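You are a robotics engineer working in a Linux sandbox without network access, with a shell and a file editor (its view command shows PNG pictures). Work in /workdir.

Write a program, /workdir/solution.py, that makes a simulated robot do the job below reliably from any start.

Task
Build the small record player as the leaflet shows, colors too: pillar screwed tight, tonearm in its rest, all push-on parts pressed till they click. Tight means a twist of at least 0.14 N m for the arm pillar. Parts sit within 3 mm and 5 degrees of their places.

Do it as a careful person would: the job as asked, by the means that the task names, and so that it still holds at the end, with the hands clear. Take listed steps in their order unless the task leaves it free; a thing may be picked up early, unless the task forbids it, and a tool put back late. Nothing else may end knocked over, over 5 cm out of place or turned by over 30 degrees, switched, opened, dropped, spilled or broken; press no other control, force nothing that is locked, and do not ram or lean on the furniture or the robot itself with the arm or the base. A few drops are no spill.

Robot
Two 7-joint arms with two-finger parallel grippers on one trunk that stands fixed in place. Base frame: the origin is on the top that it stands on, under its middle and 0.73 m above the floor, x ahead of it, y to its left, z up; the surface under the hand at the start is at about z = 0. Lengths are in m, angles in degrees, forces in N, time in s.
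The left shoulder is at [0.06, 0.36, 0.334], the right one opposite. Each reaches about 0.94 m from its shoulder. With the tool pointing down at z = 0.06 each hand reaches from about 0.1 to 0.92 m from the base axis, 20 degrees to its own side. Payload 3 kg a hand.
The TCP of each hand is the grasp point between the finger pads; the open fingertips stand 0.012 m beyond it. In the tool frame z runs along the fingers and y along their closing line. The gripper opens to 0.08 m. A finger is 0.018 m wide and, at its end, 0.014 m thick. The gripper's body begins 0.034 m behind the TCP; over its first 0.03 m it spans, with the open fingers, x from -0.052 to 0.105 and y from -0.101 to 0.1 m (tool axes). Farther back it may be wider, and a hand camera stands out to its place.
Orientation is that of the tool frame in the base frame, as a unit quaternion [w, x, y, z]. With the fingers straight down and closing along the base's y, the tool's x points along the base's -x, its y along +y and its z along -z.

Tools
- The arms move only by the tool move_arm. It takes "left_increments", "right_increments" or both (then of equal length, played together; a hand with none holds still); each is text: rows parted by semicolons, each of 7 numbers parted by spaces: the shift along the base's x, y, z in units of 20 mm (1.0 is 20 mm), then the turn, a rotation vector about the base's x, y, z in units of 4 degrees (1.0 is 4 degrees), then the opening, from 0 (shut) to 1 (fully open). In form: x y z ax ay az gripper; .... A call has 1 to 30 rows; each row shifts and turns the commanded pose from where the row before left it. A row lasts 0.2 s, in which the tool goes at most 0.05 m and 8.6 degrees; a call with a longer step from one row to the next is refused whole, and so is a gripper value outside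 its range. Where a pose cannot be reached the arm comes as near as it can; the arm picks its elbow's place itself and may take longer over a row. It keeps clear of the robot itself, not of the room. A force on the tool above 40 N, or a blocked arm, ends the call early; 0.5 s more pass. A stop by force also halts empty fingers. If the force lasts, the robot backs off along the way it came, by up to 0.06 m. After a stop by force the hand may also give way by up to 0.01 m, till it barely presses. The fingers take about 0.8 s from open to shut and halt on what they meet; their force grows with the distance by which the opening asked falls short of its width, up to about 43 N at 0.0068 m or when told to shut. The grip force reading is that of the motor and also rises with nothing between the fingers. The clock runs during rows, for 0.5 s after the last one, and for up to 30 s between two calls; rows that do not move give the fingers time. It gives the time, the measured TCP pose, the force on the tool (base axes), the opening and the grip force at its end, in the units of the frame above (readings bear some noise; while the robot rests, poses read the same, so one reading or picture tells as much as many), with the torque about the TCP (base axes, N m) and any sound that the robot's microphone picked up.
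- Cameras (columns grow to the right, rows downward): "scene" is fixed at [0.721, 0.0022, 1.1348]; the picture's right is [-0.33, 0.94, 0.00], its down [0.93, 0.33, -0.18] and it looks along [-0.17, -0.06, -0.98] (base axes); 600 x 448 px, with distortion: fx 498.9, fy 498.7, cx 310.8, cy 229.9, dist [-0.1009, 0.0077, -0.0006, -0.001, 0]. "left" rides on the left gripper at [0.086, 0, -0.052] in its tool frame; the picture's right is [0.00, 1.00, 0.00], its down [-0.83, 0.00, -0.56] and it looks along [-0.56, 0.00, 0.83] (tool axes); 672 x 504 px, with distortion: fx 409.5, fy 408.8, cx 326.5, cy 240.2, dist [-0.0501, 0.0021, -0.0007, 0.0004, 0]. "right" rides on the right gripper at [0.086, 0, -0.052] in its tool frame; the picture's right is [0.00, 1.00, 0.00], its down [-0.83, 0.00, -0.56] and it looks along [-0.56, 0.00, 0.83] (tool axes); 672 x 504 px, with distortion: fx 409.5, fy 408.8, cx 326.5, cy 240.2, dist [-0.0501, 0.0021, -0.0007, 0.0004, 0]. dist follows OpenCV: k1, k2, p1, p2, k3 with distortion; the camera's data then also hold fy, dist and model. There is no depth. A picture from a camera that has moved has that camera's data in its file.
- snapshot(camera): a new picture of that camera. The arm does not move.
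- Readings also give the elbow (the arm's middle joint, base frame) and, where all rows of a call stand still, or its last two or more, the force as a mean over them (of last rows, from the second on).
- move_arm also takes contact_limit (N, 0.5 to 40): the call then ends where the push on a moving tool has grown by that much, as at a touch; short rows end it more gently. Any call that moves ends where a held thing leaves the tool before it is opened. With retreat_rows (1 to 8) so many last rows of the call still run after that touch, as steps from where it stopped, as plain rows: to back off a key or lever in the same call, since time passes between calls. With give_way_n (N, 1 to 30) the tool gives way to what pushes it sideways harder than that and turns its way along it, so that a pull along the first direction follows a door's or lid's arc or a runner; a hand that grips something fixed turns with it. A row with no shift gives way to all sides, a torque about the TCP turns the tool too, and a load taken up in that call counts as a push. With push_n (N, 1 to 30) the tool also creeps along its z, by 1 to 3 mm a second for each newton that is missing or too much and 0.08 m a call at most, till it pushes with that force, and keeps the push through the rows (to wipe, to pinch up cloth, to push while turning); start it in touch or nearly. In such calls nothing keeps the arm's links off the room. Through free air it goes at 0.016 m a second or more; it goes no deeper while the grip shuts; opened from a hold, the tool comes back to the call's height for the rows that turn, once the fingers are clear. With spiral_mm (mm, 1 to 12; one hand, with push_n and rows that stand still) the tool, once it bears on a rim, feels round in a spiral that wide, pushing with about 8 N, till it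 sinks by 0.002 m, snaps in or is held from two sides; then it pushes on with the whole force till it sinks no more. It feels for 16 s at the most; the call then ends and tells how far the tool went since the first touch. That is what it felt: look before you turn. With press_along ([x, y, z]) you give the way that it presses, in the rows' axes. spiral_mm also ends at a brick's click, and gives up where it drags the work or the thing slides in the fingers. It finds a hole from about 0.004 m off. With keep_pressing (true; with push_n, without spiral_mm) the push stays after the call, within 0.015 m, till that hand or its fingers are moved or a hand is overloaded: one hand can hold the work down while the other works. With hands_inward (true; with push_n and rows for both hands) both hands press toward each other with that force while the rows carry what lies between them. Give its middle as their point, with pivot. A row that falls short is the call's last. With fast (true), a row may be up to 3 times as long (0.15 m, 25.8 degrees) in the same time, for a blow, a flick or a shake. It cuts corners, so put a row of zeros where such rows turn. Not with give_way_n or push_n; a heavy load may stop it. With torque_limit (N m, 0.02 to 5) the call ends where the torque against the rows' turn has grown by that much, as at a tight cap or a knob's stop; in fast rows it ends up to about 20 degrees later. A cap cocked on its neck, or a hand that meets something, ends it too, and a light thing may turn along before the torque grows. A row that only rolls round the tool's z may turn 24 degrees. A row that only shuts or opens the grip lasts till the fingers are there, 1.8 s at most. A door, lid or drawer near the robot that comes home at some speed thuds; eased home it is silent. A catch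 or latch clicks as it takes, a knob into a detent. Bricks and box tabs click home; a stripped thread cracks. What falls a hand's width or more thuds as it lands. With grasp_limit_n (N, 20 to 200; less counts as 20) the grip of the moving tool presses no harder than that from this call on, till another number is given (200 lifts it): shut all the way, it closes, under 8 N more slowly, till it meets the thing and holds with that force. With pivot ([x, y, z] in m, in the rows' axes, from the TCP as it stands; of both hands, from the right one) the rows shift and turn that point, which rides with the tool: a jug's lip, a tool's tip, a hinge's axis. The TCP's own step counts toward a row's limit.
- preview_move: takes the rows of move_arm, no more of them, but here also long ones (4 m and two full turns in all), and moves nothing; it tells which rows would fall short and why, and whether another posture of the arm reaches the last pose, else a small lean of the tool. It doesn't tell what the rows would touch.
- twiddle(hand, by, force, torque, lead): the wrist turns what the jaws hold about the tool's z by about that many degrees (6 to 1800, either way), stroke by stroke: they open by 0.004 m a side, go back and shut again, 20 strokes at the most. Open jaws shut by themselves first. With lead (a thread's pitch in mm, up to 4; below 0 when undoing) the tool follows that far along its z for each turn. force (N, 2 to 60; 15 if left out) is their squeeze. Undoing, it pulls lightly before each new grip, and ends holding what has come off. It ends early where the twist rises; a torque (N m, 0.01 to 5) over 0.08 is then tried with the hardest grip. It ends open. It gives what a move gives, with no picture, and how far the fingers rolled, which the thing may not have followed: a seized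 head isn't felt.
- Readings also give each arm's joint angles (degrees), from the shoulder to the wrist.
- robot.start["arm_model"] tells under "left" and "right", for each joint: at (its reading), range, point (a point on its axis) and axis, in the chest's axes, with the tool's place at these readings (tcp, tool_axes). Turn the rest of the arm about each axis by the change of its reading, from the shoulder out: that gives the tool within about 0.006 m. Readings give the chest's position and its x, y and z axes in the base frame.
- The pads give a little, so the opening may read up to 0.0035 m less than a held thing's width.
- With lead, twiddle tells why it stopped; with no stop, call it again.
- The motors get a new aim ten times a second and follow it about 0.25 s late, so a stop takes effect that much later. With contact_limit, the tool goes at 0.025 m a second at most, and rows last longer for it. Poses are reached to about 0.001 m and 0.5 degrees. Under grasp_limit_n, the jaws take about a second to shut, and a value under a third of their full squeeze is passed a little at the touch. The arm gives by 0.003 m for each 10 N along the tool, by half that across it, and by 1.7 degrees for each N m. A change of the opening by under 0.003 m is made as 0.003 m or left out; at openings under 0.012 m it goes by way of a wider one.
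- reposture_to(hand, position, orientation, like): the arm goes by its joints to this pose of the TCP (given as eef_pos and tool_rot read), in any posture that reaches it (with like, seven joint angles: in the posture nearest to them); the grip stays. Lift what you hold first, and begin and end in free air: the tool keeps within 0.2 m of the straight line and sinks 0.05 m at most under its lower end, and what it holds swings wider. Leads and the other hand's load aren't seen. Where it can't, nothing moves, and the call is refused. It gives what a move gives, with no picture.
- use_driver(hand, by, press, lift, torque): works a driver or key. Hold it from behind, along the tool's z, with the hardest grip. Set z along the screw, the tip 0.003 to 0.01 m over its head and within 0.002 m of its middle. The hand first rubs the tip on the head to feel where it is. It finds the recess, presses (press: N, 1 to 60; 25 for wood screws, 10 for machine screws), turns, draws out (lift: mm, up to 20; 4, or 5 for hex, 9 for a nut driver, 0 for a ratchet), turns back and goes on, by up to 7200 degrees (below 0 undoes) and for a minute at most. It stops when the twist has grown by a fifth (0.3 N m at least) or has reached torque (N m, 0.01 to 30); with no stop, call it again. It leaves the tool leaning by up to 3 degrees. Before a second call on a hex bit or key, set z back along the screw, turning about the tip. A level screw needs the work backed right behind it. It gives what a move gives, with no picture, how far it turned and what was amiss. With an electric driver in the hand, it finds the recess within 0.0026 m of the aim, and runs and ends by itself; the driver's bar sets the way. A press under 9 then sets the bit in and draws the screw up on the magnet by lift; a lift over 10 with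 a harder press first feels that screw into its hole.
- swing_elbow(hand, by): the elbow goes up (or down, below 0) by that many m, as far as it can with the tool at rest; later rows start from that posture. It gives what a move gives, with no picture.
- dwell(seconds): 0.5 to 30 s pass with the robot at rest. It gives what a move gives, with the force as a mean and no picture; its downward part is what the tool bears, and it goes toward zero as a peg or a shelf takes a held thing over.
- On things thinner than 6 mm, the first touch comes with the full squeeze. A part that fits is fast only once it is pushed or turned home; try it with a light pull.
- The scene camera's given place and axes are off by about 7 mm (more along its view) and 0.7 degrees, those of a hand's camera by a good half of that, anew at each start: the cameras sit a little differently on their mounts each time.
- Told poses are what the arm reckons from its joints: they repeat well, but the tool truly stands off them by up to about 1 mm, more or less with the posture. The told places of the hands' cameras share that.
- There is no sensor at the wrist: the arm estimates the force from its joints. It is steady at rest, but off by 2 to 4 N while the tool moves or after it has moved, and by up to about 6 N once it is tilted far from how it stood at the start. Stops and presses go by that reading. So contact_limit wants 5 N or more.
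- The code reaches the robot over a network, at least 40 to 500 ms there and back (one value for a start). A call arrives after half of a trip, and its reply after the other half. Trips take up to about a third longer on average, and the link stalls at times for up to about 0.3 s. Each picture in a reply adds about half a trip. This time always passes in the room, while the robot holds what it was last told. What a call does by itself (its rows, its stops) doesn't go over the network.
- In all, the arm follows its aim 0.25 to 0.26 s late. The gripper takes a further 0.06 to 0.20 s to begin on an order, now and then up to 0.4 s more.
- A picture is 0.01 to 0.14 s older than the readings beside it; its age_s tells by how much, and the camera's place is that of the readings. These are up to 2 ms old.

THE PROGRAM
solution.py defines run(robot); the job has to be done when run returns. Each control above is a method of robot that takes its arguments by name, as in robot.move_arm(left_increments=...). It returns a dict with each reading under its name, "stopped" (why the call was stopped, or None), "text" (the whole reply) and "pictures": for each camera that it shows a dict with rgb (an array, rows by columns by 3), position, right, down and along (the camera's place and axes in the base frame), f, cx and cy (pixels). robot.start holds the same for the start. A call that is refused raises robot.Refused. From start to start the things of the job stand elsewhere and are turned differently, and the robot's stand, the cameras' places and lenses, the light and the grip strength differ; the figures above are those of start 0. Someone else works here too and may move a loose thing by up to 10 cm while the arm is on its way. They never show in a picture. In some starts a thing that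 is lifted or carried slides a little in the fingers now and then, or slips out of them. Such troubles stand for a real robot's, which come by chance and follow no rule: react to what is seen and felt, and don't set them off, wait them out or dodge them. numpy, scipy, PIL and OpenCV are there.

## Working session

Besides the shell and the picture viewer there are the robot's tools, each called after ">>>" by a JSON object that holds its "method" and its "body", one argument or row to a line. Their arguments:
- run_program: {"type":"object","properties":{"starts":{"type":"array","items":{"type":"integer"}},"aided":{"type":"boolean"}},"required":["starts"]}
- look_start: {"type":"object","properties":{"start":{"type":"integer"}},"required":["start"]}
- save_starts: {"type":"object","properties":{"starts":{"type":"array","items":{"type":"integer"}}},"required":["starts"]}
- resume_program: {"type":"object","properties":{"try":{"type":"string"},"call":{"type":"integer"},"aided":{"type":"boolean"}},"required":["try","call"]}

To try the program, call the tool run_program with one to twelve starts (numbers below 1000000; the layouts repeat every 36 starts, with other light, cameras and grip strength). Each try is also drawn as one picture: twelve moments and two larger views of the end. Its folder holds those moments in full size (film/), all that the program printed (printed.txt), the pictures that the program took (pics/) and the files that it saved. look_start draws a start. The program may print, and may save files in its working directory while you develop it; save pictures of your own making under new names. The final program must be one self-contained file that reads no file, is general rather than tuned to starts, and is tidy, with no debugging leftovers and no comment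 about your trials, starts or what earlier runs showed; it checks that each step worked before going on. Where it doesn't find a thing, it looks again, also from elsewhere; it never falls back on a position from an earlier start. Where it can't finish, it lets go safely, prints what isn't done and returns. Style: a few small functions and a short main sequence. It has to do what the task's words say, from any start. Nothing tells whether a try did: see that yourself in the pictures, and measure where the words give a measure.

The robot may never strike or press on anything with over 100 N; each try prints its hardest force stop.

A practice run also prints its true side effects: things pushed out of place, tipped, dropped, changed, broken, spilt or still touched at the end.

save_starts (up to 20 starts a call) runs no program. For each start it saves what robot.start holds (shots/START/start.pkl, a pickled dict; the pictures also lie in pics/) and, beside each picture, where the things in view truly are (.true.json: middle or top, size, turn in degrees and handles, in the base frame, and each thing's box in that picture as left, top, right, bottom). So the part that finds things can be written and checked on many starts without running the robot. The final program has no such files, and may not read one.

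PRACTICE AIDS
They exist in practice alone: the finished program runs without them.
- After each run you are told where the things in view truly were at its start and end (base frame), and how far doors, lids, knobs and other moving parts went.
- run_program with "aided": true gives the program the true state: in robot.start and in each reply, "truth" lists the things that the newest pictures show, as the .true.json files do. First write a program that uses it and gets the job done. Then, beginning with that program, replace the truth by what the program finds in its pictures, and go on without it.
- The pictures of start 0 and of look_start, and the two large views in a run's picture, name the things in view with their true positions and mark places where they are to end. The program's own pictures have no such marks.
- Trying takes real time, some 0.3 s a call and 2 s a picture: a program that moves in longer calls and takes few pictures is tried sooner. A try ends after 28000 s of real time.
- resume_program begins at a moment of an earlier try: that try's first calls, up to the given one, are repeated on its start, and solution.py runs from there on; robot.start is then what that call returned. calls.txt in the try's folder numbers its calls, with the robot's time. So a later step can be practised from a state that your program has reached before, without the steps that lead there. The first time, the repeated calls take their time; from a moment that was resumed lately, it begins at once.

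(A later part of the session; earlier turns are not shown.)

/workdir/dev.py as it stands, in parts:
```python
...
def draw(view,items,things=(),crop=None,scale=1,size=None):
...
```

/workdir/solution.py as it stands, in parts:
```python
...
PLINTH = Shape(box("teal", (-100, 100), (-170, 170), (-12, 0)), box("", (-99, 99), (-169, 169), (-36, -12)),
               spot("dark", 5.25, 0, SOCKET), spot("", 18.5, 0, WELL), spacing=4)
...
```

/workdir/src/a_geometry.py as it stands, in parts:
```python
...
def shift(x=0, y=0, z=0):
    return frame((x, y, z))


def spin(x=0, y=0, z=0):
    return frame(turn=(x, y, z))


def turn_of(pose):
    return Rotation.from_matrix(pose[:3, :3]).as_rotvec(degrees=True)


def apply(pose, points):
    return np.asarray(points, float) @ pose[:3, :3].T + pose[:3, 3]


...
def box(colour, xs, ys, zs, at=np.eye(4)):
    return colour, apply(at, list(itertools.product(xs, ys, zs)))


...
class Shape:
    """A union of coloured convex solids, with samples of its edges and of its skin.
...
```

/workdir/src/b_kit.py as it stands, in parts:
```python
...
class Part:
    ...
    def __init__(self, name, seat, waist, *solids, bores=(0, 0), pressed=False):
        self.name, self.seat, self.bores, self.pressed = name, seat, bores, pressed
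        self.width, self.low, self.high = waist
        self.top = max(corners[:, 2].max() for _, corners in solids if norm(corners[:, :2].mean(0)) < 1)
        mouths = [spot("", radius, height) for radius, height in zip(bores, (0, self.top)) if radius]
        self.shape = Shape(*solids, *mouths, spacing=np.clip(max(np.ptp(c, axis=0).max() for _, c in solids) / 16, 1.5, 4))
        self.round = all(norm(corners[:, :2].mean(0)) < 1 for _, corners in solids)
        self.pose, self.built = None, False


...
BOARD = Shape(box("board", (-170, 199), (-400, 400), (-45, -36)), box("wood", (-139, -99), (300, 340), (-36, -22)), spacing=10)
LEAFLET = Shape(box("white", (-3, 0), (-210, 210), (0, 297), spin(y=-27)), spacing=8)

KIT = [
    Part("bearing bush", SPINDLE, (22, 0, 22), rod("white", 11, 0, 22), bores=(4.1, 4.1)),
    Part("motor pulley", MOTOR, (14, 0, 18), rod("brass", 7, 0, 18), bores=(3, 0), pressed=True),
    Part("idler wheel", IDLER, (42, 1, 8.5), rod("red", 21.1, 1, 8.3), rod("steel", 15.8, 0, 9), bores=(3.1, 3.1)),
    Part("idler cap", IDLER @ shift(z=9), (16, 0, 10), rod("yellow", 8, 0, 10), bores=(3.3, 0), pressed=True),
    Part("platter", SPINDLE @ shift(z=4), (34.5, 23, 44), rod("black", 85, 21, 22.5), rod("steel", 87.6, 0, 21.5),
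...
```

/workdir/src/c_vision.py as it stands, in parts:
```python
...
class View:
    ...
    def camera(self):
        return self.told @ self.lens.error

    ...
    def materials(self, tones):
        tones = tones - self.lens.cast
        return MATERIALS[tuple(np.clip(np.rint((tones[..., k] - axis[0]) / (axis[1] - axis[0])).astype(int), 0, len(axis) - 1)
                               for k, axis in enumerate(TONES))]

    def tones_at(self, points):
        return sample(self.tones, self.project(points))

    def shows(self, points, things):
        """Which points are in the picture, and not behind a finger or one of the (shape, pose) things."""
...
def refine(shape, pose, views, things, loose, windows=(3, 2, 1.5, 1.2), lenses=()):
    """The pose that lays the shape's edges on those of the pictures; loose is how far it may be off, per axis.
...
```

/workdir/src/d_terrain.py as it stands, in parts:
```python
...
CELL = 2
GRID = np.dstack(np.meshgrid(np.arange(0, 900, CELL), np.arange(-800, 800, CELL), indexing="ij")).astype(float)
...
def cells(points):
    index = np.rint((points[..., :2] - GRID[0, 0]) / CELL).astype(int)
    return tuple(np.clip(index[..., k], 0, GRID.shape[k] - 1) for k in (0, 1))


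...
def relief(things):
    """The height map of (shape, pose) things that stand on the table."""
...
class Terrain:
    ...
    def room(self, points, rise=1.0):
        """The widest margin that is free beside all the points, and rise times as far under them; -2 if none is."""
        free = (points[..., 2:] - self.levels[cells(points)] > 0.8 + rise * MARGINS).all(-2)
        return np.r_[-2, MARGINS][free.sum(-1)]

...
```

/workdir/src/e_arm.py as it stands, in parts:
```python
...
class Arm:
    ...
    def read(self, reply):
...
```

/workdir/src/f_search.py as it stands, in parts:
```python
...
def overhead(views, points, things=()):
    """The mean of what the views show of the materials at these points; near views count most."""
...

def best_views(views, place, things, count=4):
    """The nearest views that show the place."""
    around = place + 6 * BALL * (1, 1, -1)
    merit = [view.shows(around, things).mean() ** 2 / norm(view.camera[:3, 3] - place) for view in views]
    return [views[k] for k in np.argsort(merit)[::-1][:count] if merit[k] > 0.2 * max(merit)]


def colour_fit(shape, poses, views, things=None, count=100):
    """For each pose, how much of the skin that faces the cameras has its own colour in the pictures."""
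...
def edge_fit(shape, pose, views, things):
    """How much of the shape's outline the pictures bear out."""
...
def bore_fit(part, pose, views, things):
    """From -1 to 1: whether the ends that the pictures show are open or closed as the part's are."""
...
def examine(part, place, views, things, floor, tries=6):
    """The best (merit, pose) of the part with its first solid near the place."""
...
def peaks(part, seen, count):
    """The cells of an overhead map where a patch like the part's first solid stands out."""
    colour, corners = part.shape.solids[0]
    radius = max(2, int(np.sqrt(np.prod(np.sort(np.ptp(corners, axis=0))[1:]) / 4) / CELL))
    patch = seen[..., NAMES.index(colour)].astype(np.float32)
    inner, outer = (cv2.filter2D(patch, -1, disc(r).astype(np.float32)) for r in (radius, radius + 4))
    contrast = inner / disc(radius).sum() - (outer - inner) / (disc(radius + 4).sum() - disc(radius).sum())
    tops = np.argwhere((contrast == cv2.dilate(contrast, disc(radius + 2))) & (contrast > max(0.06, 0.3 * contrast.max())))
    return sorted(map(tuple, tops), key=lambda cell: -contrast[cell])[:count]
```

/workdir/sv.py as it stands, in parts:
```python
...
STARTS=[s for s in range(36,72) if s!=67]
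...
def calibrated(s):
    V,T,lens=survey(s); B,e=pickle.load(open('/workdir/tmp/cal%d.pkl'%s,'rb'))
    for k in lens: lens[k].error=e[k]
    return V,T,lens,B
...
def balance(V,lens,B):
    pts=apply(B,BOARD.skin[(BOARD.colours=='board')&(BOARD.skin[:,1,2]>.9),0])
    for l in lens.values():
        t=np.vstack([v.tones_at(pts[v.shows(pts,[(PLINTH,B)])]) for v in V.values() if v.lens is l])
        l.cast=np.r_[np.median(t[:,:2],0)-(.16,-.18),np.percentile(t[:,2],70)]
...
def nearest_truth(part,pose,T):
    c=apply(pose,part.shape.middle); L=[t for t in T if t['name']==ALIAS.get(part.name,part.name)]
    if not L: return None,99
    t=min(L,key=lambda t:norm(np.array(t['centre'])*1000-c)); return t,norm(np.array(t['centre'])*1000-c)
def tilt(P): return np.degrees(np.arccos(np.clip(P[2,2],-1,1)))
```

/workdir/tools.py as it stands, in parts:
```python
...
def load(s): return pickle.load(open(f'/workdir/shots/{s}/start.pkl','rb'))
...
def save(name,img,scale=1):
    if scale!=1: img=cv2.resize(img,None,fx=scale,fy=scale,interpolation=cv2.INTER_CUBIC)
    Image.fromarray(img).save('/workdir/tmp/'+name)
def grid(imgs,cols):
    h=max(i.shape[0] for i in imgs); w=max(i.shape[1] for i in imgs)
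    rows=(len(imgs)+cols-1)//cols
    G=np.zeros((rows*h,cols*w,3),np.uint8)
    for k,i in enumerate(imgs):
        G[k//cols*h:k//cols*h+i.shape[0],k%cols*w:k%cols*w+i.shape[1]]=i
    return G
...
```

```bash
cd /workdir && cat dev.py sv.py exphead.py exp2.py tools.py
```

```text
import glob
exec(''.join(open(f).read() for f in sorted(glob.glob('/workdir/src/[a-y]_*.py'))))
from tools import pk, rep, save, grid, load, truth, ruled, warp, plinth as true_plinth
def draw(view,items,things=(),crop=None,scale=1,size=None):
    im=view.picture['rgb']; o=np.zeros(2)
    if crop is not None:
        c=view.project(np.array(crop[0],float)); r=int(crop[1]*view.picture['f']/norm(view.camera[:3,3]-crop[0]))
        o=np.round(c)-r; im=cv2.getRectSubPix(im,(2*r+1,2*r+1),tuple(np.round(c).astype(float))); scale=size/(2*r+1)
    im=cv2.resize(im,(size,size) if crop is not None else None,fx=scale,fy=scale,interpolation=cv2.INTER_CUBIC)
    im=(255*(im/255.)**0.75).astype(np.uint8)
    for shape,pose in items:
        for p in Outline(shape,pose,view,things,2).pixels:
            q=(p-o+0.5)*scale-0.5; cv2.circle(im,(int(q[0]*8),int(q[1]*8)),6,(255,0,255),-1,cv2.LINE_AA,3)
    return im
from dev import *
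import pickle,glob,time,sys
from tools import scatter
np.set_printoptions(suppress=True,precision=2,linewidth=190)
STARTS=[s for s in range(36,72) if s!=67]
def survey(s):
    lens={'left':Lens(),'right':Lens()}; V={}; T={}
    for f in sorted(glob.glob('/workdir/runs/01[012]_start%d/*.pkl'%s)):
        p=pickle.load(open(f,'rb')); V[f.split('/')[-1][:-4]]=View(p,lens[p['hand']],p['opening'])
        for t in p['truth']: T[(t['name'],tuple(t['centre']))]=t
    return V,list(T.values()),lens
def calibrated(s):
    V,T,lens=survey(s); B,e=pickle.load(open('/workdir/tmp/cal%d.pkl'%s,'rb'))
    for k in lens: lens[k].error=e[k]
    return V,T,lens,B
def rl(v,T,axes,a,b,s,step=5):
    c=v.camera; p=dict(v.picture,position=c[:3,3]/1000,right=c[:3,0],down=c[:3,1],along=c[:3,2])
    im=ruled(p,T[:3,3]/1000,T[:3,axes[0]],T[:3,axes[1]],a,b,s,step)
    return (255*(im/255.)**0.7).astype(np.uint8)
K={p.name:p for p in KIT}
def balance(V,lens,B):
    pts=apply(B,BOARD.skin[(BOARD.colours=='board')&(BOARD.skin[:,1,2]>.9),0])
    for l in lens.values():
        t=np.vstack([v.tones_at(pts[v.shows(pts,[(PLINTH,B)])]) for v in V.values() if v.lens is l])
        l.cast=np.r_[np.median(t[:,:2],0)-(.16,-.18),np.percentile(t[:,2],70)]
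ALIAS={'platter':'player platter','tonearm':'kit tonearm','speaker':'speaker unit','grille':'speaker grille','orange knob':'ribbed knob','white knob':'ribbed knob'}
def nearest_truth(part,pose,T):
    c=apply(pose,part.shape.middle); L=[t for t in T if t['name']==ALIAS.get(part.name,part.name)]
    if not L: return None,99
    t=min(L,key=lambda t:norm(np.array(t['centre'])*1000-c)); return t,norm(np.array(t['centre'])*1000-c)
def tilt(P): return np.degrees(np.arccos(np.clip(P[2,2],-1,1)))

import pickle, time
def keep(arm,name):
    v=arm.look(); pickle.dump(dict(v.picture,opening=arm.opening,hand=arm.name,tool=arm.tool),open(name+'.pkl','wb')); return v
def aim(p,yaw=0,tilt=0): return shift(*p)@spin(z=yaw)@DOWN@spin(y=tilt)
def brief(arm):
    r=arm.reply; skip=('time_s','chest','left' if arm.name=='right' else 'right',arm.name+'_',arm.name+' joints allow')
    return '%.1f p=%s w=%.1f F=%s T=%s | %s'%(r['time_s'],arm.tool[:3,3].round(1),arm.opening,arm.force,r[arm.name+'_wrist_torque'],' / '.join(l for l in r['text'].split('\n') if not l.startswith(skip)))

def start0(robot):
    L,R=Arm(robot,'left'),Arm(robot,'right')
    L.lens.error=np.array([[1.0, -0.00068, -0.00192, 1.42198], [0.00068, 1.0, -0.00231, -0.36533], [0.00192, 0.0023, 1.0, 1.11499], [0.0, 0.0, 0.0, 1.0]]); R.lens.error=np.array([[0.99993, 0.00695, -0.00936, -2.21958], [-0.00697, 0.99997, -0.00184, -0.59967], [0.00934, 0.0019, 0.99995, 4.97407], [0.0, 0.0, 0.0, 1.0]])
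    return L,R,shift(466,-50,45.6),{p.name:p for p in KIT}
np.set_printoptions(suppress=True,precision=2,linewidth=170)
def overhead(views,z,what):
    pts=np.insert(GRID[::2,::2],2,z,axis=2).reshape(-1,3); tot=np.zeros(len(pts)); n=np.zeros(len(pts))
    for v in views:
        ok=v.shows(pts,[]); tot[ok]+=sample(what(v),v.project(pts[ok])); n[ok]+=1
    return (tot/np.maximum(n,1)).reshape(GRID[::2,::2].shape[:2]).astype(np.float32)
def rough(views):
    g=overhead(views,45,lambda v:np.clip((v.logs[...,1]-v.logs[...,0]+0.03)*8,-1,1))
    s=2*cv2.boxFilter(g,-1,(85,50),normalize=False)-cv2.boxFilter(g,-1,(105,66),normalize=False)
    return GRID[::2,::2].reshape(-1,2)[s.argmax()]
def keep(arm,name):
    r=arm.robot.snapshot(camera=arm.name); v=View(r['pictures'][arm.name],arm.lens,arm.opening)
    p=dict(v.picture,opening=arm.opening,hand=arm.name,tool=arm.tool,joints=arm.joints,truth=r.get('truth')); pickle.dump(p,open(name+'.pkl','wb')); return v
def run(robot):
    t0=time.time()
    L,R=Arm(robot,'left'),Arm(robot,'right'); T=Terrain(np.full(GRID.shape[:2],110,np.float32)); V=[]
    for a in(L,R):
        a.travel(aim((430,260*a.side,420),0,30),T); V.append(keep(a,'o_'+a.name))
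    c=rough(V); print('plinth',c,time.time()-t0)
    R.travel(aim((330,-620,350)),T)
    for a in(L,R):
        for name,dy,z,yaws in(('c',0,210,(15,-60,-145,-200)),('s',330,230,(-140,-50,25,100))):
            for k,yaw in enumerate(yaws):
                p=np.r_[c+(0,dy*a.side),z]; az=np.degrees(np.arctan2(p[1]-360*a.side,p[0]-60))
                odd=name=='c' and k%2; g=aim(p+(0,0,40*odd),az+a.side*((90,0,-90,-180) if name=='c' else (-180,-90,0,90))[k],22*odd)
                a.travel(g,T); keep(a,'%s%d_%s'%(name,k,a.name))
        a.travel(aim((330,620*a.side,350)),T)
import pickle, json, glob, numpy as np, cv2
from PIL import Image
def load(s): return pickle.load(open(f'/workdir/shots/{s}/start.pkl','rb'))
def truth(s):
    out={}
    for c in ('scene','left','right'):
        for t in json.load(open(f'/workdir/shots/{s}/pics/000_{c}.true.json'))['things']:
            out[(t['name'],tuple(t['centre']))]=t
    return list(out.values())
def save(name,img,scale=1):
    if scale!=1: img=cv2.resize(img,None,fx=scale,fy=scale,interpolation=cv2.INTER_CUBIC)
    Image.fromarray(img).save('/workdir/tmp/'+name)
def grid(imgs,cols):
    h=max(i.shape[0] for i in imgs); w=max(i.shape[1] for i in imgs)
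    rows=(len(imgs)+cols-1)//cols
    G=np.zeros((rows*h,cols*w,3),np.uint8)
    for k,i in enumerate(imgs):
        G[k//cols*h:k//cols*h+i.shape[0],k%cols*w:k%cols*w+i.shape[1]]=i
    return G
def pk(run,n):
    r=pickle.load(open(glob.glob(f'/workdir/runs/{run}*/{n}.pkl')[0],'rb'))
    return list(r['pictures'].values())[0] if 'pictures' in r else r
def proj(p,P):
    P=np.asarray(P,float)-p['position']
    x=P@p['right']/(P@p['along']); y=P@p['down']/(P@p['along'])
    k1,k2,p1,p2,k3=p['dist']; r2=x*x+y*y; f=1+k1*r2+k2*r2*r2
    return np.stack([p['cx']+p['f']*(x*f+2*p1*x*y+p2*(r2+2*x*x)),p['cy']+p['fy']*(y*f+p1*(r2+2*y*y)+2*p2*x*y)],-1)
def warp(p,o,u,v,w,h):
    a,b=np.meshgrid(np.arange(w),np.arange(h))
    uv=proj(p,np.array(o)+a[...,None]*np.array(u)+b[...,None]*np.array(v)).astype(np.float32)
    return cv2.remap(p['rgb'],uv[...,0],uv[...,1],cv2.INTER_CUBIC)
def plinth(i):
    for t in truth(i):
        if 'plinth' in t['name']: return np.array(t['centre'])
    return {5:np.array([0.516,-0.1,.058]),25:np.array([0.516,-0.05,.058]),34:np.array([0.516,-0.1,.058])}[i%36]
from explib import q2R, rz, rx, ry, DOWN, Rot
def rep(run,n): return pickle.load(open(glob.glob(f'/workdir/runs/{run}*/{n}.pkl')[0],'rb'))
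def ruled(p,o,u,v,a,b,s,step=10):
    """plane through o, mm ranges a (along u) and b (along v), s px per mm, with a grid"""
    u,v=np.array(u,float),np.array(v,float)
    im=warp(p,np.array(o)+(a[0]*u+b[0]*v)/1000,u/s/1000,v/s/1000,int((a[1]-a[0])*s),int((b[1]-b[0])*s)).copy()
    ov=im.copy()
    for t in range(-(-a[0]//step)*step,a[1],step):
        x=int((t-a[0])*s); cv2.line(ov,(x,0),(x,im.shape[0]),(0,255,255),1); cv2.putText(im,str(t),(x+1,10),0,0.35,(255,255,0),1)
    for t in range(-(-b[0]//step)*step,b[1],step):
        y=int((t-b[0])*s); cv2.line(ov,(0,y),(im.shape[1],y),(0,255,255),1); cv2.putText(im,str(t),(1,y-1),0,0.35,(255,255,0),1)
    return cv2.addWeighted(im,0.75,ov,0.25,0)
def toolpose(p):
    C=np.array([[0,1,0],[-.8271,0,-.5621],[-.5621,0,.8271]]).T
    R=np.array([p['right'],p['down'],p['along']]).T@C.T
    return p['position']-R@[0.086,0,-0.052],R
def scatter(sets,xr,yr,size=700,step=(0.2,0.2)):
    im=np.full((size,size,3),225,np.uint8)
    X=lambda x:int((x-xr[0])/(xr[1]-xr[0])*size); Y=lambda y:int((yr[1]-y)/(yr[1]-yr[0])*size)
    for x in np.arange(np.ceil(xr[0]/step[0])*step[0],xr[1],step[0]): cv2.line(im,(X(x),0),(X(x),size),(195,195,195)); cv2.putText(im,'%.1f'%x,(X(x),size-4),0,.4,(0,0,0))
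    for y in np.arange(np.ceil(yr[0]/step[1])*step[1],yr[1],step[1]): cv2.line(im,(0,Y(y)),(size,Y(y)),(195,195,195)); cv2.putText(im,'%.1f'%y,(2,Y(y)),0,.4,(0,0,0))
    for pts,c,r in sets:
        for x,y in np.array(pts).reshape(-1,2): cv2.circle(im,(X(x),Y(y)),r,c,-1)
    return im
```

View /workdir/start0/pics/000_scene.png

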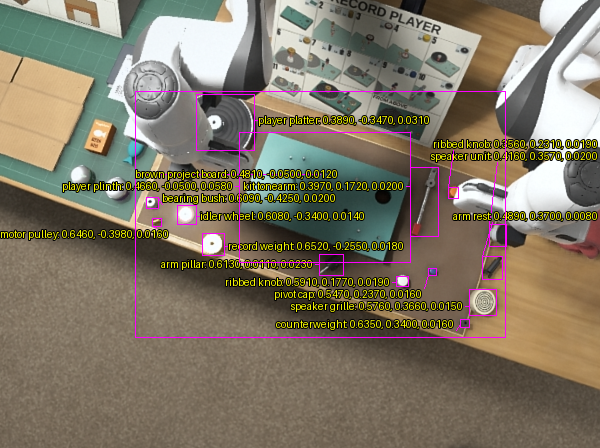

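```bash
cd /workdir && rm -f tmp/*.png; cat t_col.py; python -c "
from sv import *
V,T,lens,B=calibrated(37)
for t in T: print({k:v for k,v in t.items() if k not in ('box',)})
print(B)
save('a.png',grid([V[k].picture['rgb'] for k in ('o_left','o_right','c1_left','c3_right')],2))
"
```

```text
from sv import *
K={p.name:p for p in KIT}
S={}
def add(k,f): S.setdefault(k,[]).append(f)
for s in STARTS:
    V,T,lens,B=calibrated(s); things=[(PLINTH,B)]
    pts=apply(B,np.c_[RANDOM.uniform(-165,190,3000),RANDOM.uniform(-390,390,3000),np.full(3000,-36)])
    ref={}
    for h,l in lens.items():
        per=[sample(v.logs,v.project(pts[v.shows(pts,things)])) for v in V.values() if v.lens is l]; L=np.vstack(per)
        ref[l]=np.r_[np.median(L[:,0]-L[:,1])-.22,np.median(L[:,2]-L[:,1])+.18,np.percentile(L.mean(1),70)]
        if s<42: print(s,h,ref[l],np.array([np.percentile(p.mean(1),70) for p in per]))
    def feat(v,p):
        L=sample(v.logs,v.project(p)); return np.c_[L[:,0]-L[:,1],L[:,2]-L[:,1],L.mean(1)]-ref[v.lens]
    for v in V.values():
        for k,(xs,ys,z) in {'board':((-165,190),(-390,390),-36),'wood':((-60,190),(410,600),-45),'mat':((-10,190),(-440,-420),-44),'teal':((-95,95),(-165,165),0)}.items():
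            p=apply(B,np.c_[RANDOM.uniform(*xs,30),RANDOM.uniform(*ys,30),np.full(30,z)])
            if k!='teal': p=p[np.min([norm(p[:,:2]-np.array(t['centre'][:2])*1000,axis=1)-max(t['size'])*500-30 for t in T if max(t['size'])<.2],0)>0]
            p=p[v.shows(p,things)]
            if len(p): add(k,feat(v,p))
    for t in T:
        name=t['name']; c=np.array(t['centre'])*1000
        part=K.get(name) or (K['white knob'] if 'knob' in name else None)
        if not part: continue
        if t['tilt']==0 and 'tonearm' not in name: poses=[shift(*c)@shift(*-part.shape.middle)]
        elif t['tilt']==90: poses=[shift(*c)@spin(z=t['yaw']+a)@spin(y=90)@shift(*-part.shape.middle) for a in(90,-90)]
        elif 'tonearm' in name: poses=[shift(*c)@spin(z=t['yaw']+a)@shift(*-part.shape.middle) for a in(90,-90)]
        else: continue
        def sc(P):
            O=[Outline(part.shape,P,v,things,2) for v in V.values()]; return sum((o.match.max(1)*o.weight).sum() for o in O if len(o.points))
        P=max(poses,key=sc); got={}
        for v in V.values():
            if norm(v.camera[:3,3]-c)>420: continue
            p,n=part.shape.skin.transpose(1,0,2); p=apply(P,p); n=n@P[:3,:3].T
            ok=v.shows(p,things+[(part.shape,P)])&((unit(v.camera[:3,3]-p)*n).sum(1)>0.3)
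            o=Outline(part.shape,P,v,things,1)
            if ok.sum()<5 or len(o.points)<5: continue
            ok[ok]=norm(v.project(p[ok])[:,None]-o.pixels,axis=2).min(1)>3
            for col in set(part.shape.colours[ok]):
                f=feat(v,p[ok&(part.shape.colours==col)]); got.setdefault(col,[]).append(f[RANDOM.choice(len(f),12)])
        for col,f in got.items():
            f=np.vstack(f)
            if 'knob' in name: name='orange knob' if np.median(f[:,0])>.3 else 'white knob'
            add(name+':'+col,f)
S={k:np.vstack(v) for k,v in S.items()}; pickle.dump(S,open('tmp/colours.pkl','wb'))
{'name': 'idler wheel', 'centre': [0.526, -0.315, 0.014], 'size': [0.042, 0.042, 0.009], 'yaw': 10.0, 'tilt': 0, 'foot_top_z': [0.009, 0.018]}
{'name': 'bearing bush', 'centre': [0.36, -0.149, 0.02], 'size': [0.022, 0.021, 0.022], 'yaw': 79.0, 'tilt': 0, 'foot_top_z': [0.009, 0.031]}
{'name': 'player platter', 'centre': [0.354, -0.441, 0.029], 'size': [0.177, 0.177, 0.044], 'yaw': -7.0, 'tilt': 4, 'foot_top_z': [-0.001, 0.06]}
{'name': 'record weight', 'centre': [0.511, -0.419, 0.018], 'size': [0.046, 0.046, 0.018], 'yaw': -92.0, 'tilt': 0, 'foot_top_z': [0.009, 0.027]}
{'name': 'kit tonearm', 'centre': [0.411, 0.159, 0.02], 'size': [0.02, 0.17, 0.021], 'yaw': 100.0, 'tilt': 0, 'foot_top_z': [0.009, 0.03]}
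{'name': 'counterweight', 'centre': [0.49, 0.241, 0.016], 'size': [0.019, 0.018, 0.013], 'yaw': 90.0, 'tilt': 0, 'foot_top_z': [0.009, 0.022]}
{'name': 'speaker unit', 'centre': [0.619, 0.218, 0.022], 'size': [0.05, 0.05, 0.026], 'yaw': 80.0, 'tilt': 0, 'foot_top_z': [0.009, 0.035]}
{'name': 'motor pulley', 'centre': [0.658, -0.512, 0.01], 'size': [0.014, 0.014, 0.018], 'yaw': -82.0, 'tilt': 162, 'foot_top_z': [-0.001, 0.021]}
{'name': 'idler cap', 'centre': [0.652, -0.064, 0.014], 'size': [0.016, 0.016, 0.01], 'yaw': -21.0, 'tilt': 0, 'foot_top_z': [0.009, 0.019]}
{'name': 'arm pillar', 'centre': [0.385, -0.071, 0.023], 'size': [0.027, 0.027, 0.055], 'yaw': 113.0, 'tilt': 90, 'foot_top_z': [0.008, 0.038]}
{'name': 'pivot cap', 'centre': [0.372, 0.057, 0.016], 'size': [0.016, 0.016, 0.013], 'yaw': 44.0, 'tilt': 0, 'foot_top_z': [0.009, 0.022]}
{'name': 'speaker grille', 'centre': [0.494, 0.34, 0.009], 'size': [0.058, 0.058, 0.018], 'yaw': 32.0, 'tilt': 0, 'foot_top_z': [0.0, 0.018]}
{'name': 'ribbed knob', 'centre': [0.589, 0.106, 0.019], 'size': [0.024, 0.024, 0.02], 'yaw': 169.0, 'tilt': 0, 'foot_top_z': [0.009, 0.029]}
{'name': 'ribbed knob', 'centre': [0.677, 0.12, 0.019], 'size': [0.024, 0.024, 0.02], 'yaw': 24.0, 'tilt': 0, 'foot_top_z': [0.009, 0.029]}
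{'name': 'player plinth', 'centre': [0.516, -0.1, 0.058], 'size': [0.34, 0.2, 0.098], 'yaw': 90.0, 'tilt': 0, 'foot_top_z': [0.009, 0.107]}
{'name': 'brown project board', 'centre': [0.531, -0.1, 0.012], 'size': [0.8, 0.37, 0.023], 'yaw': 90.0, 'tilt': 0, 'foot_top_z': [0.0, 0.023]}
{'name': 'arm rest', 'centre': [0.374, 0.315, 0.013], 'size': [0.019, 0.016, 0.056], 'yaw': 179.0, 'tilt': 107, 'foot_top_z': [-0.003, 0.028]}
{'name': 'address label', 'centre': [0.41, -0.61, 0.077], 'size': [0.076, 0.114, 0.0], 'yaw': 90.0, 'tilt': 0, 'foot_top_z': [0.077, 0.078]}
{'name': 'toy fish', 'centre': [0.553, -0.565, 0.013], 'size': [0.074, 0.034, 0.022], 'yaw': 175.0, 'tilt': 0, 'foot_top_z': [0.002, 0.024]}
{'name': 'label feeder', 'centre': [0.384, -0.61, 0.04], 'size': [0.12, 0.118, 0.075], 'yaw': 90.0, 'tilt': 0, 'foot_top_z': [0.002, 0.077]}
[[   1.     -0.      0.    515.9 ]
 [   0.      1.      0.   -100.63]
 [  -0.     -0.      1.     44.31]
 [   0.      0.      0.      1.  ]]
```

View /workdir/tmp/a.png

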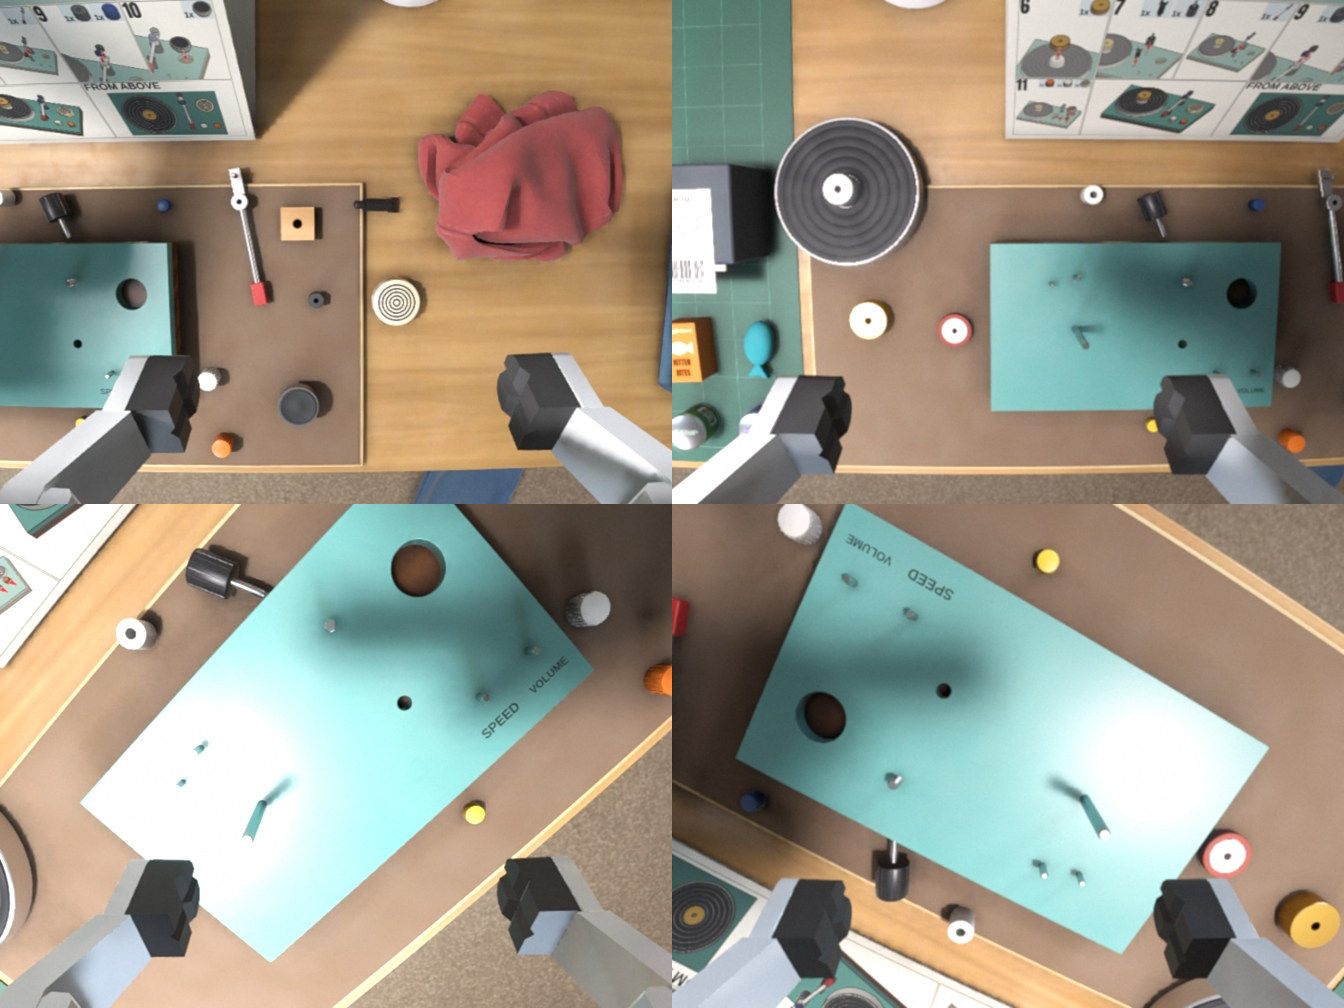

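```bash
cd /workdir && cat > t_leaf.py <<'EOF'
from sv import *
ims=[]
for s in (37,38,54,63):
    V,T,lens,B=calibrated(s); balance(V,lens,B); print(s,[l.cast for l in lens.values()])
    views=[V['o_left'],V['o_right']]
    S=Shape(box("wood",(-30,14),(-235,235),(-1,0)),box("white",(-3,0),(-210,210),(0,9),spin(y=-27)),box("white",(-3,0),(-210,-202),(0,100),spin(y=-27)),box("white",(-3,0),(202,210),(0,100),spin(y=-27)),spacing=5)
    t0=time.time()
    pts=np.insert(GRID[::2,::2],2,0,axis=2); m=overhead(views,pts.reshape(-1,3)).reshape(*pts.shape[:2],-1)
    g=m[...,:3].sum(-1)
    ims.append((np.dstack([g,m[...,NAMES.index('white')],m[...,3]]).clip(0,1)*255).astype(np.uint8))
save('a.png',grid(ims,2),1.7)
EOF
python t_leaf.py; python -c "
from sv import *
C=[]
for s in STARTS:
    V,T,lens,B=calibrated(s); balance(V,lens,B); C+=[l.cast for l in lens.values()]
C=np.array(C); print(C.min(0),C.max(0),C.std(0))
"
```

```text
37 [array([0.01, 0.02, 5.02]), array([0.02, 0.02, 5.04])]
38 [array([ 0.06, -0.05,  4.89]), array([ 0.01, -0.  ,  5.04])]
54 [array([ 0.02, -0.02,  4.91]), array([ 0.  , -0.01,  4.91])]
63 [array([ 0.01, -0.  ,  4.95]), array([-0.04,  0.06,  5.11])]
[-0.07 -0.09  4.72] [0.08 0.07 5.17] [0.03 0.04 0.09]
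```

View /workdir/tmp/a.png

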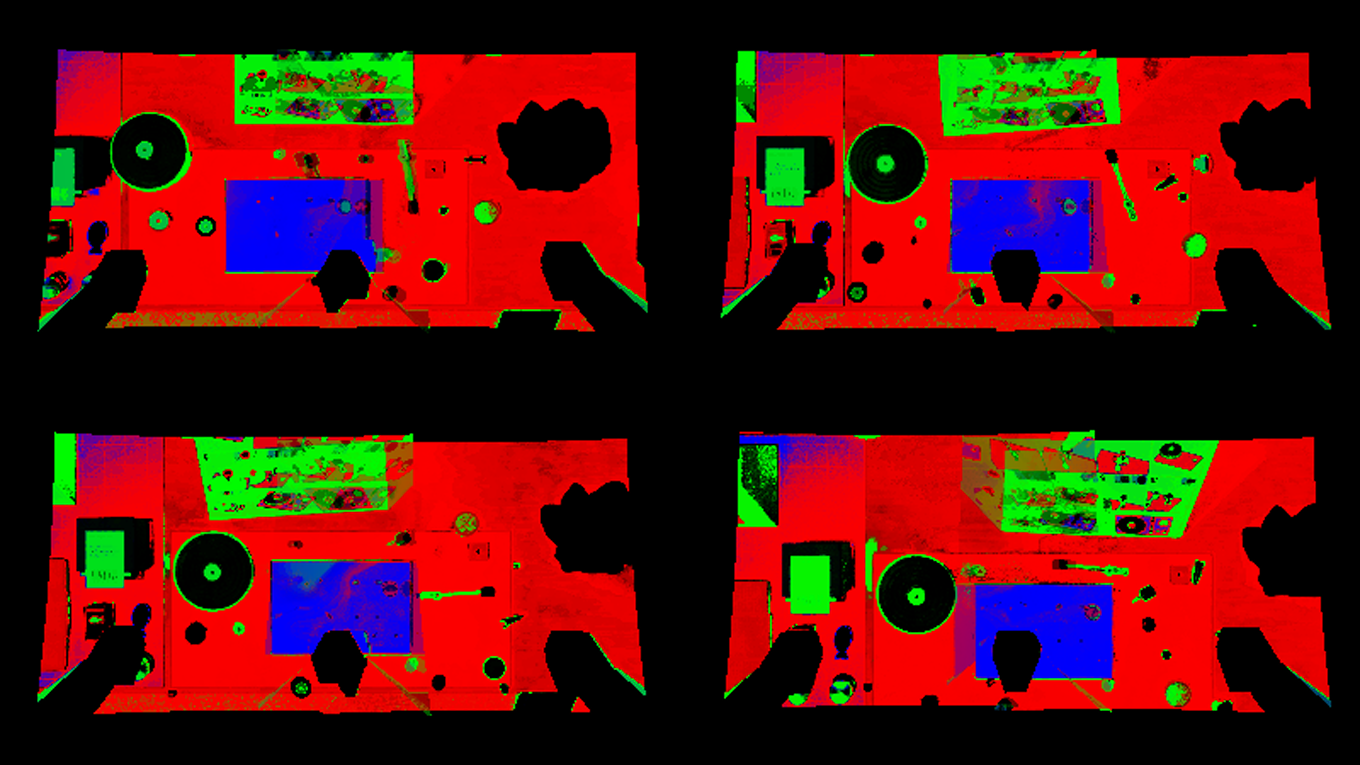

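```bash
cd /workdir && rm -f tmp/*.png && python - <<'EOF'
import re
s=open('src/f_search.py').read()
old=s[s.index('def overhead'):s.index('def best_views')]
new='''def overhead(views, heights, things=()):
    """A map of the materials that the views show at these heights; near views count most."""
    points = np.dstack([GRID, np.broadcast_to(heights, GRID.shape[:2])]).reshape(-1, 3)
    total, weight = np.zeros((len(points), len(NAMES))), np.full(len(points), 1e-3)
    for view in views:
        seen = view.shows(points, things)
        share = (300 / norm(points[seen] - view.camera[:3, 3], axis=1)) ** 3
        total[seen] += view.materials(view.tones_at(points[seen])) * share[:, None]
        weight[seen] += share
    return dict(zip(NAMES, (total / weight[:, None]).T.astype(np.float32).reshape(-1, *GRID.shape[:2])))


def rectangle(seen, inner, outer, yaws):
    """The pose of the inner rectangle (two corners) that stands out most from the outer one in a map."""
    found, steps = [], np.arange(-260, 261, CELL)
    for yaw in yaws:
        local = np.dstack(np.meshgrid(steps, steps, indexing="ij")) @ spin(z=yaw)[:2, :2]
        within, around = (((local > low) & (local < high)).all(-1) for low, high in (inner, outer))
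        contrast = cv2.filter2D(seen, -1, within / within.sum() - (around & ~within) / (around & ~within).sum(),
                                borderType=cv2.BORDER_CONSTANT)
        found.append((contrast.max(), shift(*GRID.reshape(-1, 2)[contrast.argmax()]) @ spin(z=yaw)))
    return max(found, key=first)


'''
s=s.replace(old,new).replace("patch = seen[..., NAMES.index(colour)].astype(np.float32)\n    inner, outer = (cv2.filter2D(patch,","inner, outer = (cv2.filter2D(seen[colour],")
open('src/f_search.py','w').write(s)
EOF
cat > t_leaf.py <<'EOF'
from sv import *
ims=[];out={}
for s in STARTS:
    V,T,lens,B=calibrated(s)
    views=[V['o_left'],V['o_right']]
    t0=time.time()
    m=overhead(views,45); c,P=rectangle(m['teal']+m['mat'],((-100,-170),(100,170)),((-135,-205),(135,205)),range(-6,7,3))
    P=shift(z=45.3)@P
    balance(V,lens,P)
    m=overhead(views,0); c2,L=rectangle(m['white'],((-40,-210),(0,210)),((-40,-240),(25,240)),range(-24,25,3))
    L2=refine(LEAFLET,L,list(V.values()),[(PLINTH,B)],(8,8,3,.01,3,3),(10,6,3,2))
    print(s,'%.2f'%c,(P-B)[:2,3],turn_of(P)[2].round(),'%.2f'%c2,L[:3,3],turn_of(L)[2].round(),L2[:3,3],turn_of(L2),'%.2f %.1fs'%(edge_fit(LEAFLET,L2,views,[]),time.time()-t0))
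    if s in(37,38,54,63): ims+=[draw(v,[(LEAFLET,L2)]) for v in views]
save('a.png',grid(ims,4),.5)
EOF
python t_leaf.py
```

```text
36 0.93 [-0.74 -0.32] 0.0 0.49 [266. -62.   0.] 0.0 [266.1  -61.89   5.5 ] [-0.   -3.11  0.18] 0.82 1.0s
37 0.92 [ 0.1  -1.37] 0.0 0.54 [292. -42.   0.] 0.0 [292.48 -42.     4.85] [ 0.   -3.48 -0.28] 0.62 0.9s
38 0.90 [-0.1   0.21] 0.0 0.57 [306.  26.   0.] 3.0 [306.12  26.29   5.15] [-0.06 -2.37  4.35] 0.73 0.9s
39 0.87 [-0.38  0.74] 0.0 0.54 [312. -80.   0.] 3.0 [313.36 -80.06   5.31] [-0.06 -2.47  3.05] 0.76 0.9s
40 0.85 [ 0.05 -1.45] 0.0 0.58 [292.  -6.   0.] -3.0 [293.15  -6.02   6.1 ] [ 0.07 -2.9  -2.88] 0.64 0.9s
41 0.83 [-2.44 -0.03] 0.0 0.43 [ 352. -186.    0.] 0.0 [ 351.48 -186.88    5.58] [-0.   -2.76  0.49] 0.72 0.9s
42 0.76 [-1.87  0.46] 0.0 0.54 [342.  78.   0.] 3.0 [340.49  77.03   5.4 ] [-0.07 -2.8   2.31] 0.60 0.9s
43 0.83 [-0.28  1.74] 0.0 0.55 [298.  38.   0.] -6.0 [299.69  39.25   5.53] [ 0.12 -2.83 -4.69] 0.64 0.9s
44 0.92 [-0.36 -0.16] 0.0 0.56 [322.  80.   0.] 0.0 [321.17  78.31   5.07] [-0.   -2.82  0.16] 0.60 0.9s
45 0.86 [-1.55  1.41] 0.0 0.55 [286. -20.   0.] 6.0 [285.93 -22.37   5.19] [-0.14 -2.61  5.33] 0.67 0.9s
46 0.87 [0.15 1.73] 0.0 0.58 [298.  22.   0.] 0.0 [297.97  21.31   4.37] [-0.   -2.91  0.32] 0.64 0.9s
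47 0.83 [-0.28  0.43] 0.0 0.51 [292.  16.   0.] -9.0 [293.3   14.83   4.73] [ 0.12 -1.74 -9.6 ] 0.60 0.9s
48 0.87 [-0.09 -1.02] 0.0 0.55 [282.  -6.   0.] -6.0 [281.48  -8.     5.93] [ 0.11 -2.45 -7.  ] 0.63 0.9s
49 0.89 [-1.64  0.2 ] 0.0 0.59 [302. -10.   0.] -3.0 [303.01 -10.86   4.89] [ 0.07 -3.05 -2.84] 0.69 0.9s
50 0.83 [-0.04  1.29] 0.0 0.55 [288.  -8.   0.] 0.0 [287.22  -9.4    4.78] [ 0.   -3.33  0.02] 0.63 0.9s
51 0.83 [0.1  0.75] 0.0 0.53 [314.  96.   0.] 3.0 [312.77  95.35   4.51] [-0.07 -3.07  4.45] 0.65 0.8s
52 0.89 [-2.17  0.72] 0.0 0.54 [306. -84.   0.] 6.0 [307.59 -84.07   4.33] [-0.1  -2.22  6.04] 0.78 0.9s
53 0.85 [-2.42 -0.22] 0.0 0.57 [348.  52.   0.] 0.0 [347.28  52.67   5.23] [-0.   -3.19  0.51] 0.72 0.9s
54 0.87 [-1.33  2.55] 0.0 0.53 [310. -98.   0.] 3.0 [312.22 -98.7    5.76] [-0.07 -2.81  3.43] 0.66 0.9s
55 0.44 [-1.87  1.23] 0.0 0.53 [302. -38.   0.] 0.0 [301.12 -39.05   6.04] [-0.   -2.75  1.05] 0.66 0.9s
56 0.88 [-1.61  1.37] 0.0 0.59 [292.  -4.   0.] 3.0 [294.01  -3.11   5.95] [-0.06 -2.43  3.24] 0.59 0.9s
57 0.78 [-0.46  0.41] 0.0 0.52 [370. -26.   0.] -3.0 [367.46 -25.82   5.91] [ 0.06 -3.08 -1.23] 0.50 0.9s
58 0.87 [0.1  0.31] 0.0 0.52 [312. -82.   0.] 3.0 [309.78 -80.79   5.87] [-0.05 -2.37  4.94] 0.66 0.9s
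59 0.81 [-1.88  1.4 ] 0.0 0.50 [358.  78.   0.] 0.0 [355.97  78.34   5.49] [ 0.   -2.78  1.38] 0.60 0.9s
60 0.80 [-1.93  1.12] 0.0 0.55 [350.  84.   0.] 0.0 [349.11  83.54   4.67] [ 0.   -2.95  0.31] 0.53 0.9s
61 0.87 [ 0.33 -0.11] 0.0 0.56 [302.  26.   0.] 3.0 [301.88  24.77   5.22] [-0.06 -3.02  2.32] 0.67 0.9s
62 0.90 [-1.38 -0.67] 0.0 0.57 [284.  16.   0.] -3.0 [286.1   14.76   5.23] [ 0.05 -2.37 -2.28] 0.60 0.9s
63 0.75 [-2.42  1.59] 0.0 0.45 [360. 166.   0.] -3.0 [357.78 164.62   5.04] [ 0.06 -2.68 -2.31] 0.70 0.9s
64 0.89 [-0.53 -0.06] 0.0 0.52 [294.  56.   0.] 0.0 [294.53  55.62   4.94] [ 0.   -3.06  0.77] 0.59 1.0s
65 0.88 [-0.13 -0.38] 0.0 0.52 [312. -14.   0.] -6.0 [310.69 -12.15   5.51] [ 0.13 -2.77 -4.33] 0.73 0.9s
66 0.90 [-0.27 -0.15] 0.0 0.56 [300. -24.   0.] 6.0 [299.13 -25.48   5.03] [-0.11 -2.45  7.29] 0.53 0.9s
68 0.90 [-1.53  0.93] 0.0 0.54 [290. -78.   0.] -9.0 [290.7  -76.21   5.38] [ 0.14 -2.06 -9.55] 0.59 0.9s
69 0.79 [-0.16 -0.65] 0.0 0.54 [330. -66.   0.] 12.0 [331.52 -67.42   5.55] [-0.06 -0.77 12.64] 0.68 1.1s
70 0.88 [-0.13  1.51] 0.0 0.53 [260. -36.   0.] -3.0 [259.38 -35.97   5.76] [ 0.09 -2.88 -0.83] 0.77 1.5s
71 0.79 [0.2  0.06] 0.0 0.58 [290.  90.   0.] 6.0 [291.83  86.94   4.71] [-0.07 -1.37  6.28] 0.59 1.0s
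```

```bash
cd /workdir && sed -i 's/LEAFLET = Shape(box("white", (-3, 0), (-210, 210), (0, 297), spin(y=-27)), spacing=8)/LEAFLET = Shape(box("white", (-4, 0), (-212, 212), (0, 303), spin(y=-30)), spacing=10)/' src/b_kit.py && cat >> src/f_search.py <<'EOF'


def overlap(part, pose, other, other_pose):
    """Whether two parts in these poses would take up the same room."""
    one, two = apply(pose, part.shape.points[::10]), apply(other_pose, other.shape.points[::10])
    return any((cover(a)[cells(b)]).mean() > 0.35 for a, b in ((one, two), (two, one)))


def cover(points):
    """A map of the cells under the hull of the points."""
    mask = np.zeros(GRID.shape[:2], np.uint8)
    return cv2.fillConvexPoly(mask, cv2.convexHull(np.transpose(cells(points))[:, ::-1].astype(np.int32)), 1)
EOF
cat > t_find.py <<'EOF'
from sv import *
def one(s):
    V,T,lens,B=calibrated(s); balance(V,lens,B); views=list(V.values())
    m=overhead([V['o_left'],V['o_right']],0); _,L=rectangle(m['white'],((-40,-210),(0,210)),((-40,-240),(25,240)),range(-24,25,2))
    t0=time.time()
    things=[(PLINTH,B),(LEAFLET,L)]; floor=relief([(BOARD,B),(PLINTH,B)])
    seen=overhead(views,floor+12,things)
    free=(relief([(LEAFLET,L)])==0)&(GRID[...,0]<B[0,3]+240)&(GRID[...,0]>100)
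    seen={k:v*free for k,v in seen.items()}; t1=time.time()
    res=[]
    for p in KIT:
        for c in peaks(p,seen,6):
            place=np.r_[GRID[c],floor[c]+10]
            mer,P=examine(p,place,views,things,floor)
            if P is None: continue
            t,d=nearest_truth(p,P,T); bv=best_views(views,place,things)
            res.append((s,p.name,mer,P,d,t,edge_fit(p.shape,P,bv,things),colour_fit(p.shape,P[None],bv,things,300)[0],bore_fit(p,P,bv,things),place))
    print(s,'%.0f %.0f'%(t1-t0,time.time()-t1),flush=True)
    return res
if __name__=='__main__':
    from multiprocessing import Pool
    S=[int(a) for a in sys.argv[1:]] or STARTS
    with Pool(2) as p: R=p.map(one,S,1)
    pickle.dump(sum(R,[]),open('tmp/find.pkl','wb'))
EOF
cat > t_find2.py <<'EOF'
from sv import *
R=pickle.load(open('tmp/find.pkl','rb'))
for p in KIT:
    good=[];bad=[];msg=''
    for s in sorted({r[0] for r in R}):
        L=[r for r in R if r[0]==s and r[1]==p.name]
        g=[r for r in L if r[4]<8]; b=[r for r in L if r[4]>=8]
        if g:
            r=max(g,key=lambda r:r[2]); good.append((r[2],r[4],r[6],r[7]))
            if abs(tilt(r[3])-r[5]['tilt'])>12 or r[4]>4: msg+=' [%d tilt %.0f/%.0f d%.1f m%.2f]'%(s,tilt(r[3]),r[5]['tilt'],r[4],r[2])
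        else: msg+=' [%d MISS]'%s
        if b:
            bad.append(max(r[2] for r in b))
            if g and bad[-1]>good[-1][0]: msg+=' [%d false %.2f>%.2f]'%(s,bad[-1],good[-1][0])
    g=np.array(good).reshape(-1,4)
    print(p.name,'merit',np.percentile(g[:,0],(0,10,50)),'edge',np.percentile(g[:,2],(0,50)),'col',np.percentile(g[:,3],(0,50)),'d',np.percentile(g[:,1],(50,90)),'false',np.percentile(bad or [0],(50,100)),'\n    ',msg)
EOF
export OMP_NUM_THREADS=1 OPENBLAS_NUM_THREADS=1; time python t_find.py 36 37 38 39 40 41 49 54 && python t_find2.py
```

```text
multiprocessing.pool.RemoteTraceback: 
"""
Traceback (most recent call last):
  File "/workdir/t_find.py", line 14, in one
    mer,P=examine(p,place,views,things,floor)
          ~~~~~~~^^^^^^^^^^^^^^^^^^^^^^^^^^^^
  File "<string>", line 616, in examine
  File "<string>", line 601, in stances
TypeError: can't multiply sequence by non-int of type 'numpy.bool'
"""

The above exception was the direct cause of the following exception:

Traceback (most recent call last):
  File "/workdir/t_find.py", line 23, in <module>
    with Pool(2) as p: R=p.map(one,S,1)
                         ~~~~~^^^^^^^^^
TypeError: can't multiply sequence by non-int of type 'numpy.bool'

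real	0m17.691s
user	0m31.681s
sys	0m0.883s
```

```bash
cd /workdir && sed -i 's/self.top = max(corners\[:, 2\].max() for _, corners in solids if norm(corners\[:, :2\].mean(0)) < 1)/self.top = max(float(corners[:, 2].max()) for _, corners in solids if norm(corners[:, :2].mean(0)) < 1)/' src/b_kit.py && export OMP_NUM_THREADS=1 OPENBLAS_NUM_THREADS=1; time python t_find.py 36 37 38 39 40 41 49 54 2>&1 | tail -12 && python t_find2.py
```

```text
37 3 34
36 3 35
38 3 32
39 3 35
40 2 34
41 2 34
49 3 35
54 3 33
bearing bush merit [0.95 1.01 1.23] edge [0.4  0.65] col [0.78 0.83] d [0.86 1.58] false [0.94 1.14] 
      [36 tilt 178/0 d1.8 m0.95] [37 tilt 178/0 d0.9 m1.23] [38 MISS] [39 MISS] [40 MISS] [41 MISS] [49 MISS] [54 tilt 179/0 d0.6 m1.37]
motor pulley merit [0.68 0.77 0.93] edge [0.31 0.47] col [0.46 0.72] d [0.85 2.04] false [0.72 0.96] 
      [49 false 0.73>0.68] [54 false 0.96>0.94]
real	2m33.945s
user	4m57.898s
sys	0m1.004s
Traceback (most recent call last):
  File "/workdir/t_find2.py", line 16, in <module>
    print(p.name,'merit',np.percentile(g[:,0],(0,10,50)),'edge',np.percentile(g[:,2],(0,50)),'col',np.percentile(g[:,3],(0,50)),'d',np.percentile(g[:,1],(50,90)),'false',np.percentile(bad or [0],(50,100)),'\n    ',msg)
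                         ~~~~~~~~~~~~~^^^^^^^^^^^^^^^^^^
IndexError: index -1 is out of bounds for axis 0 with size 0
```

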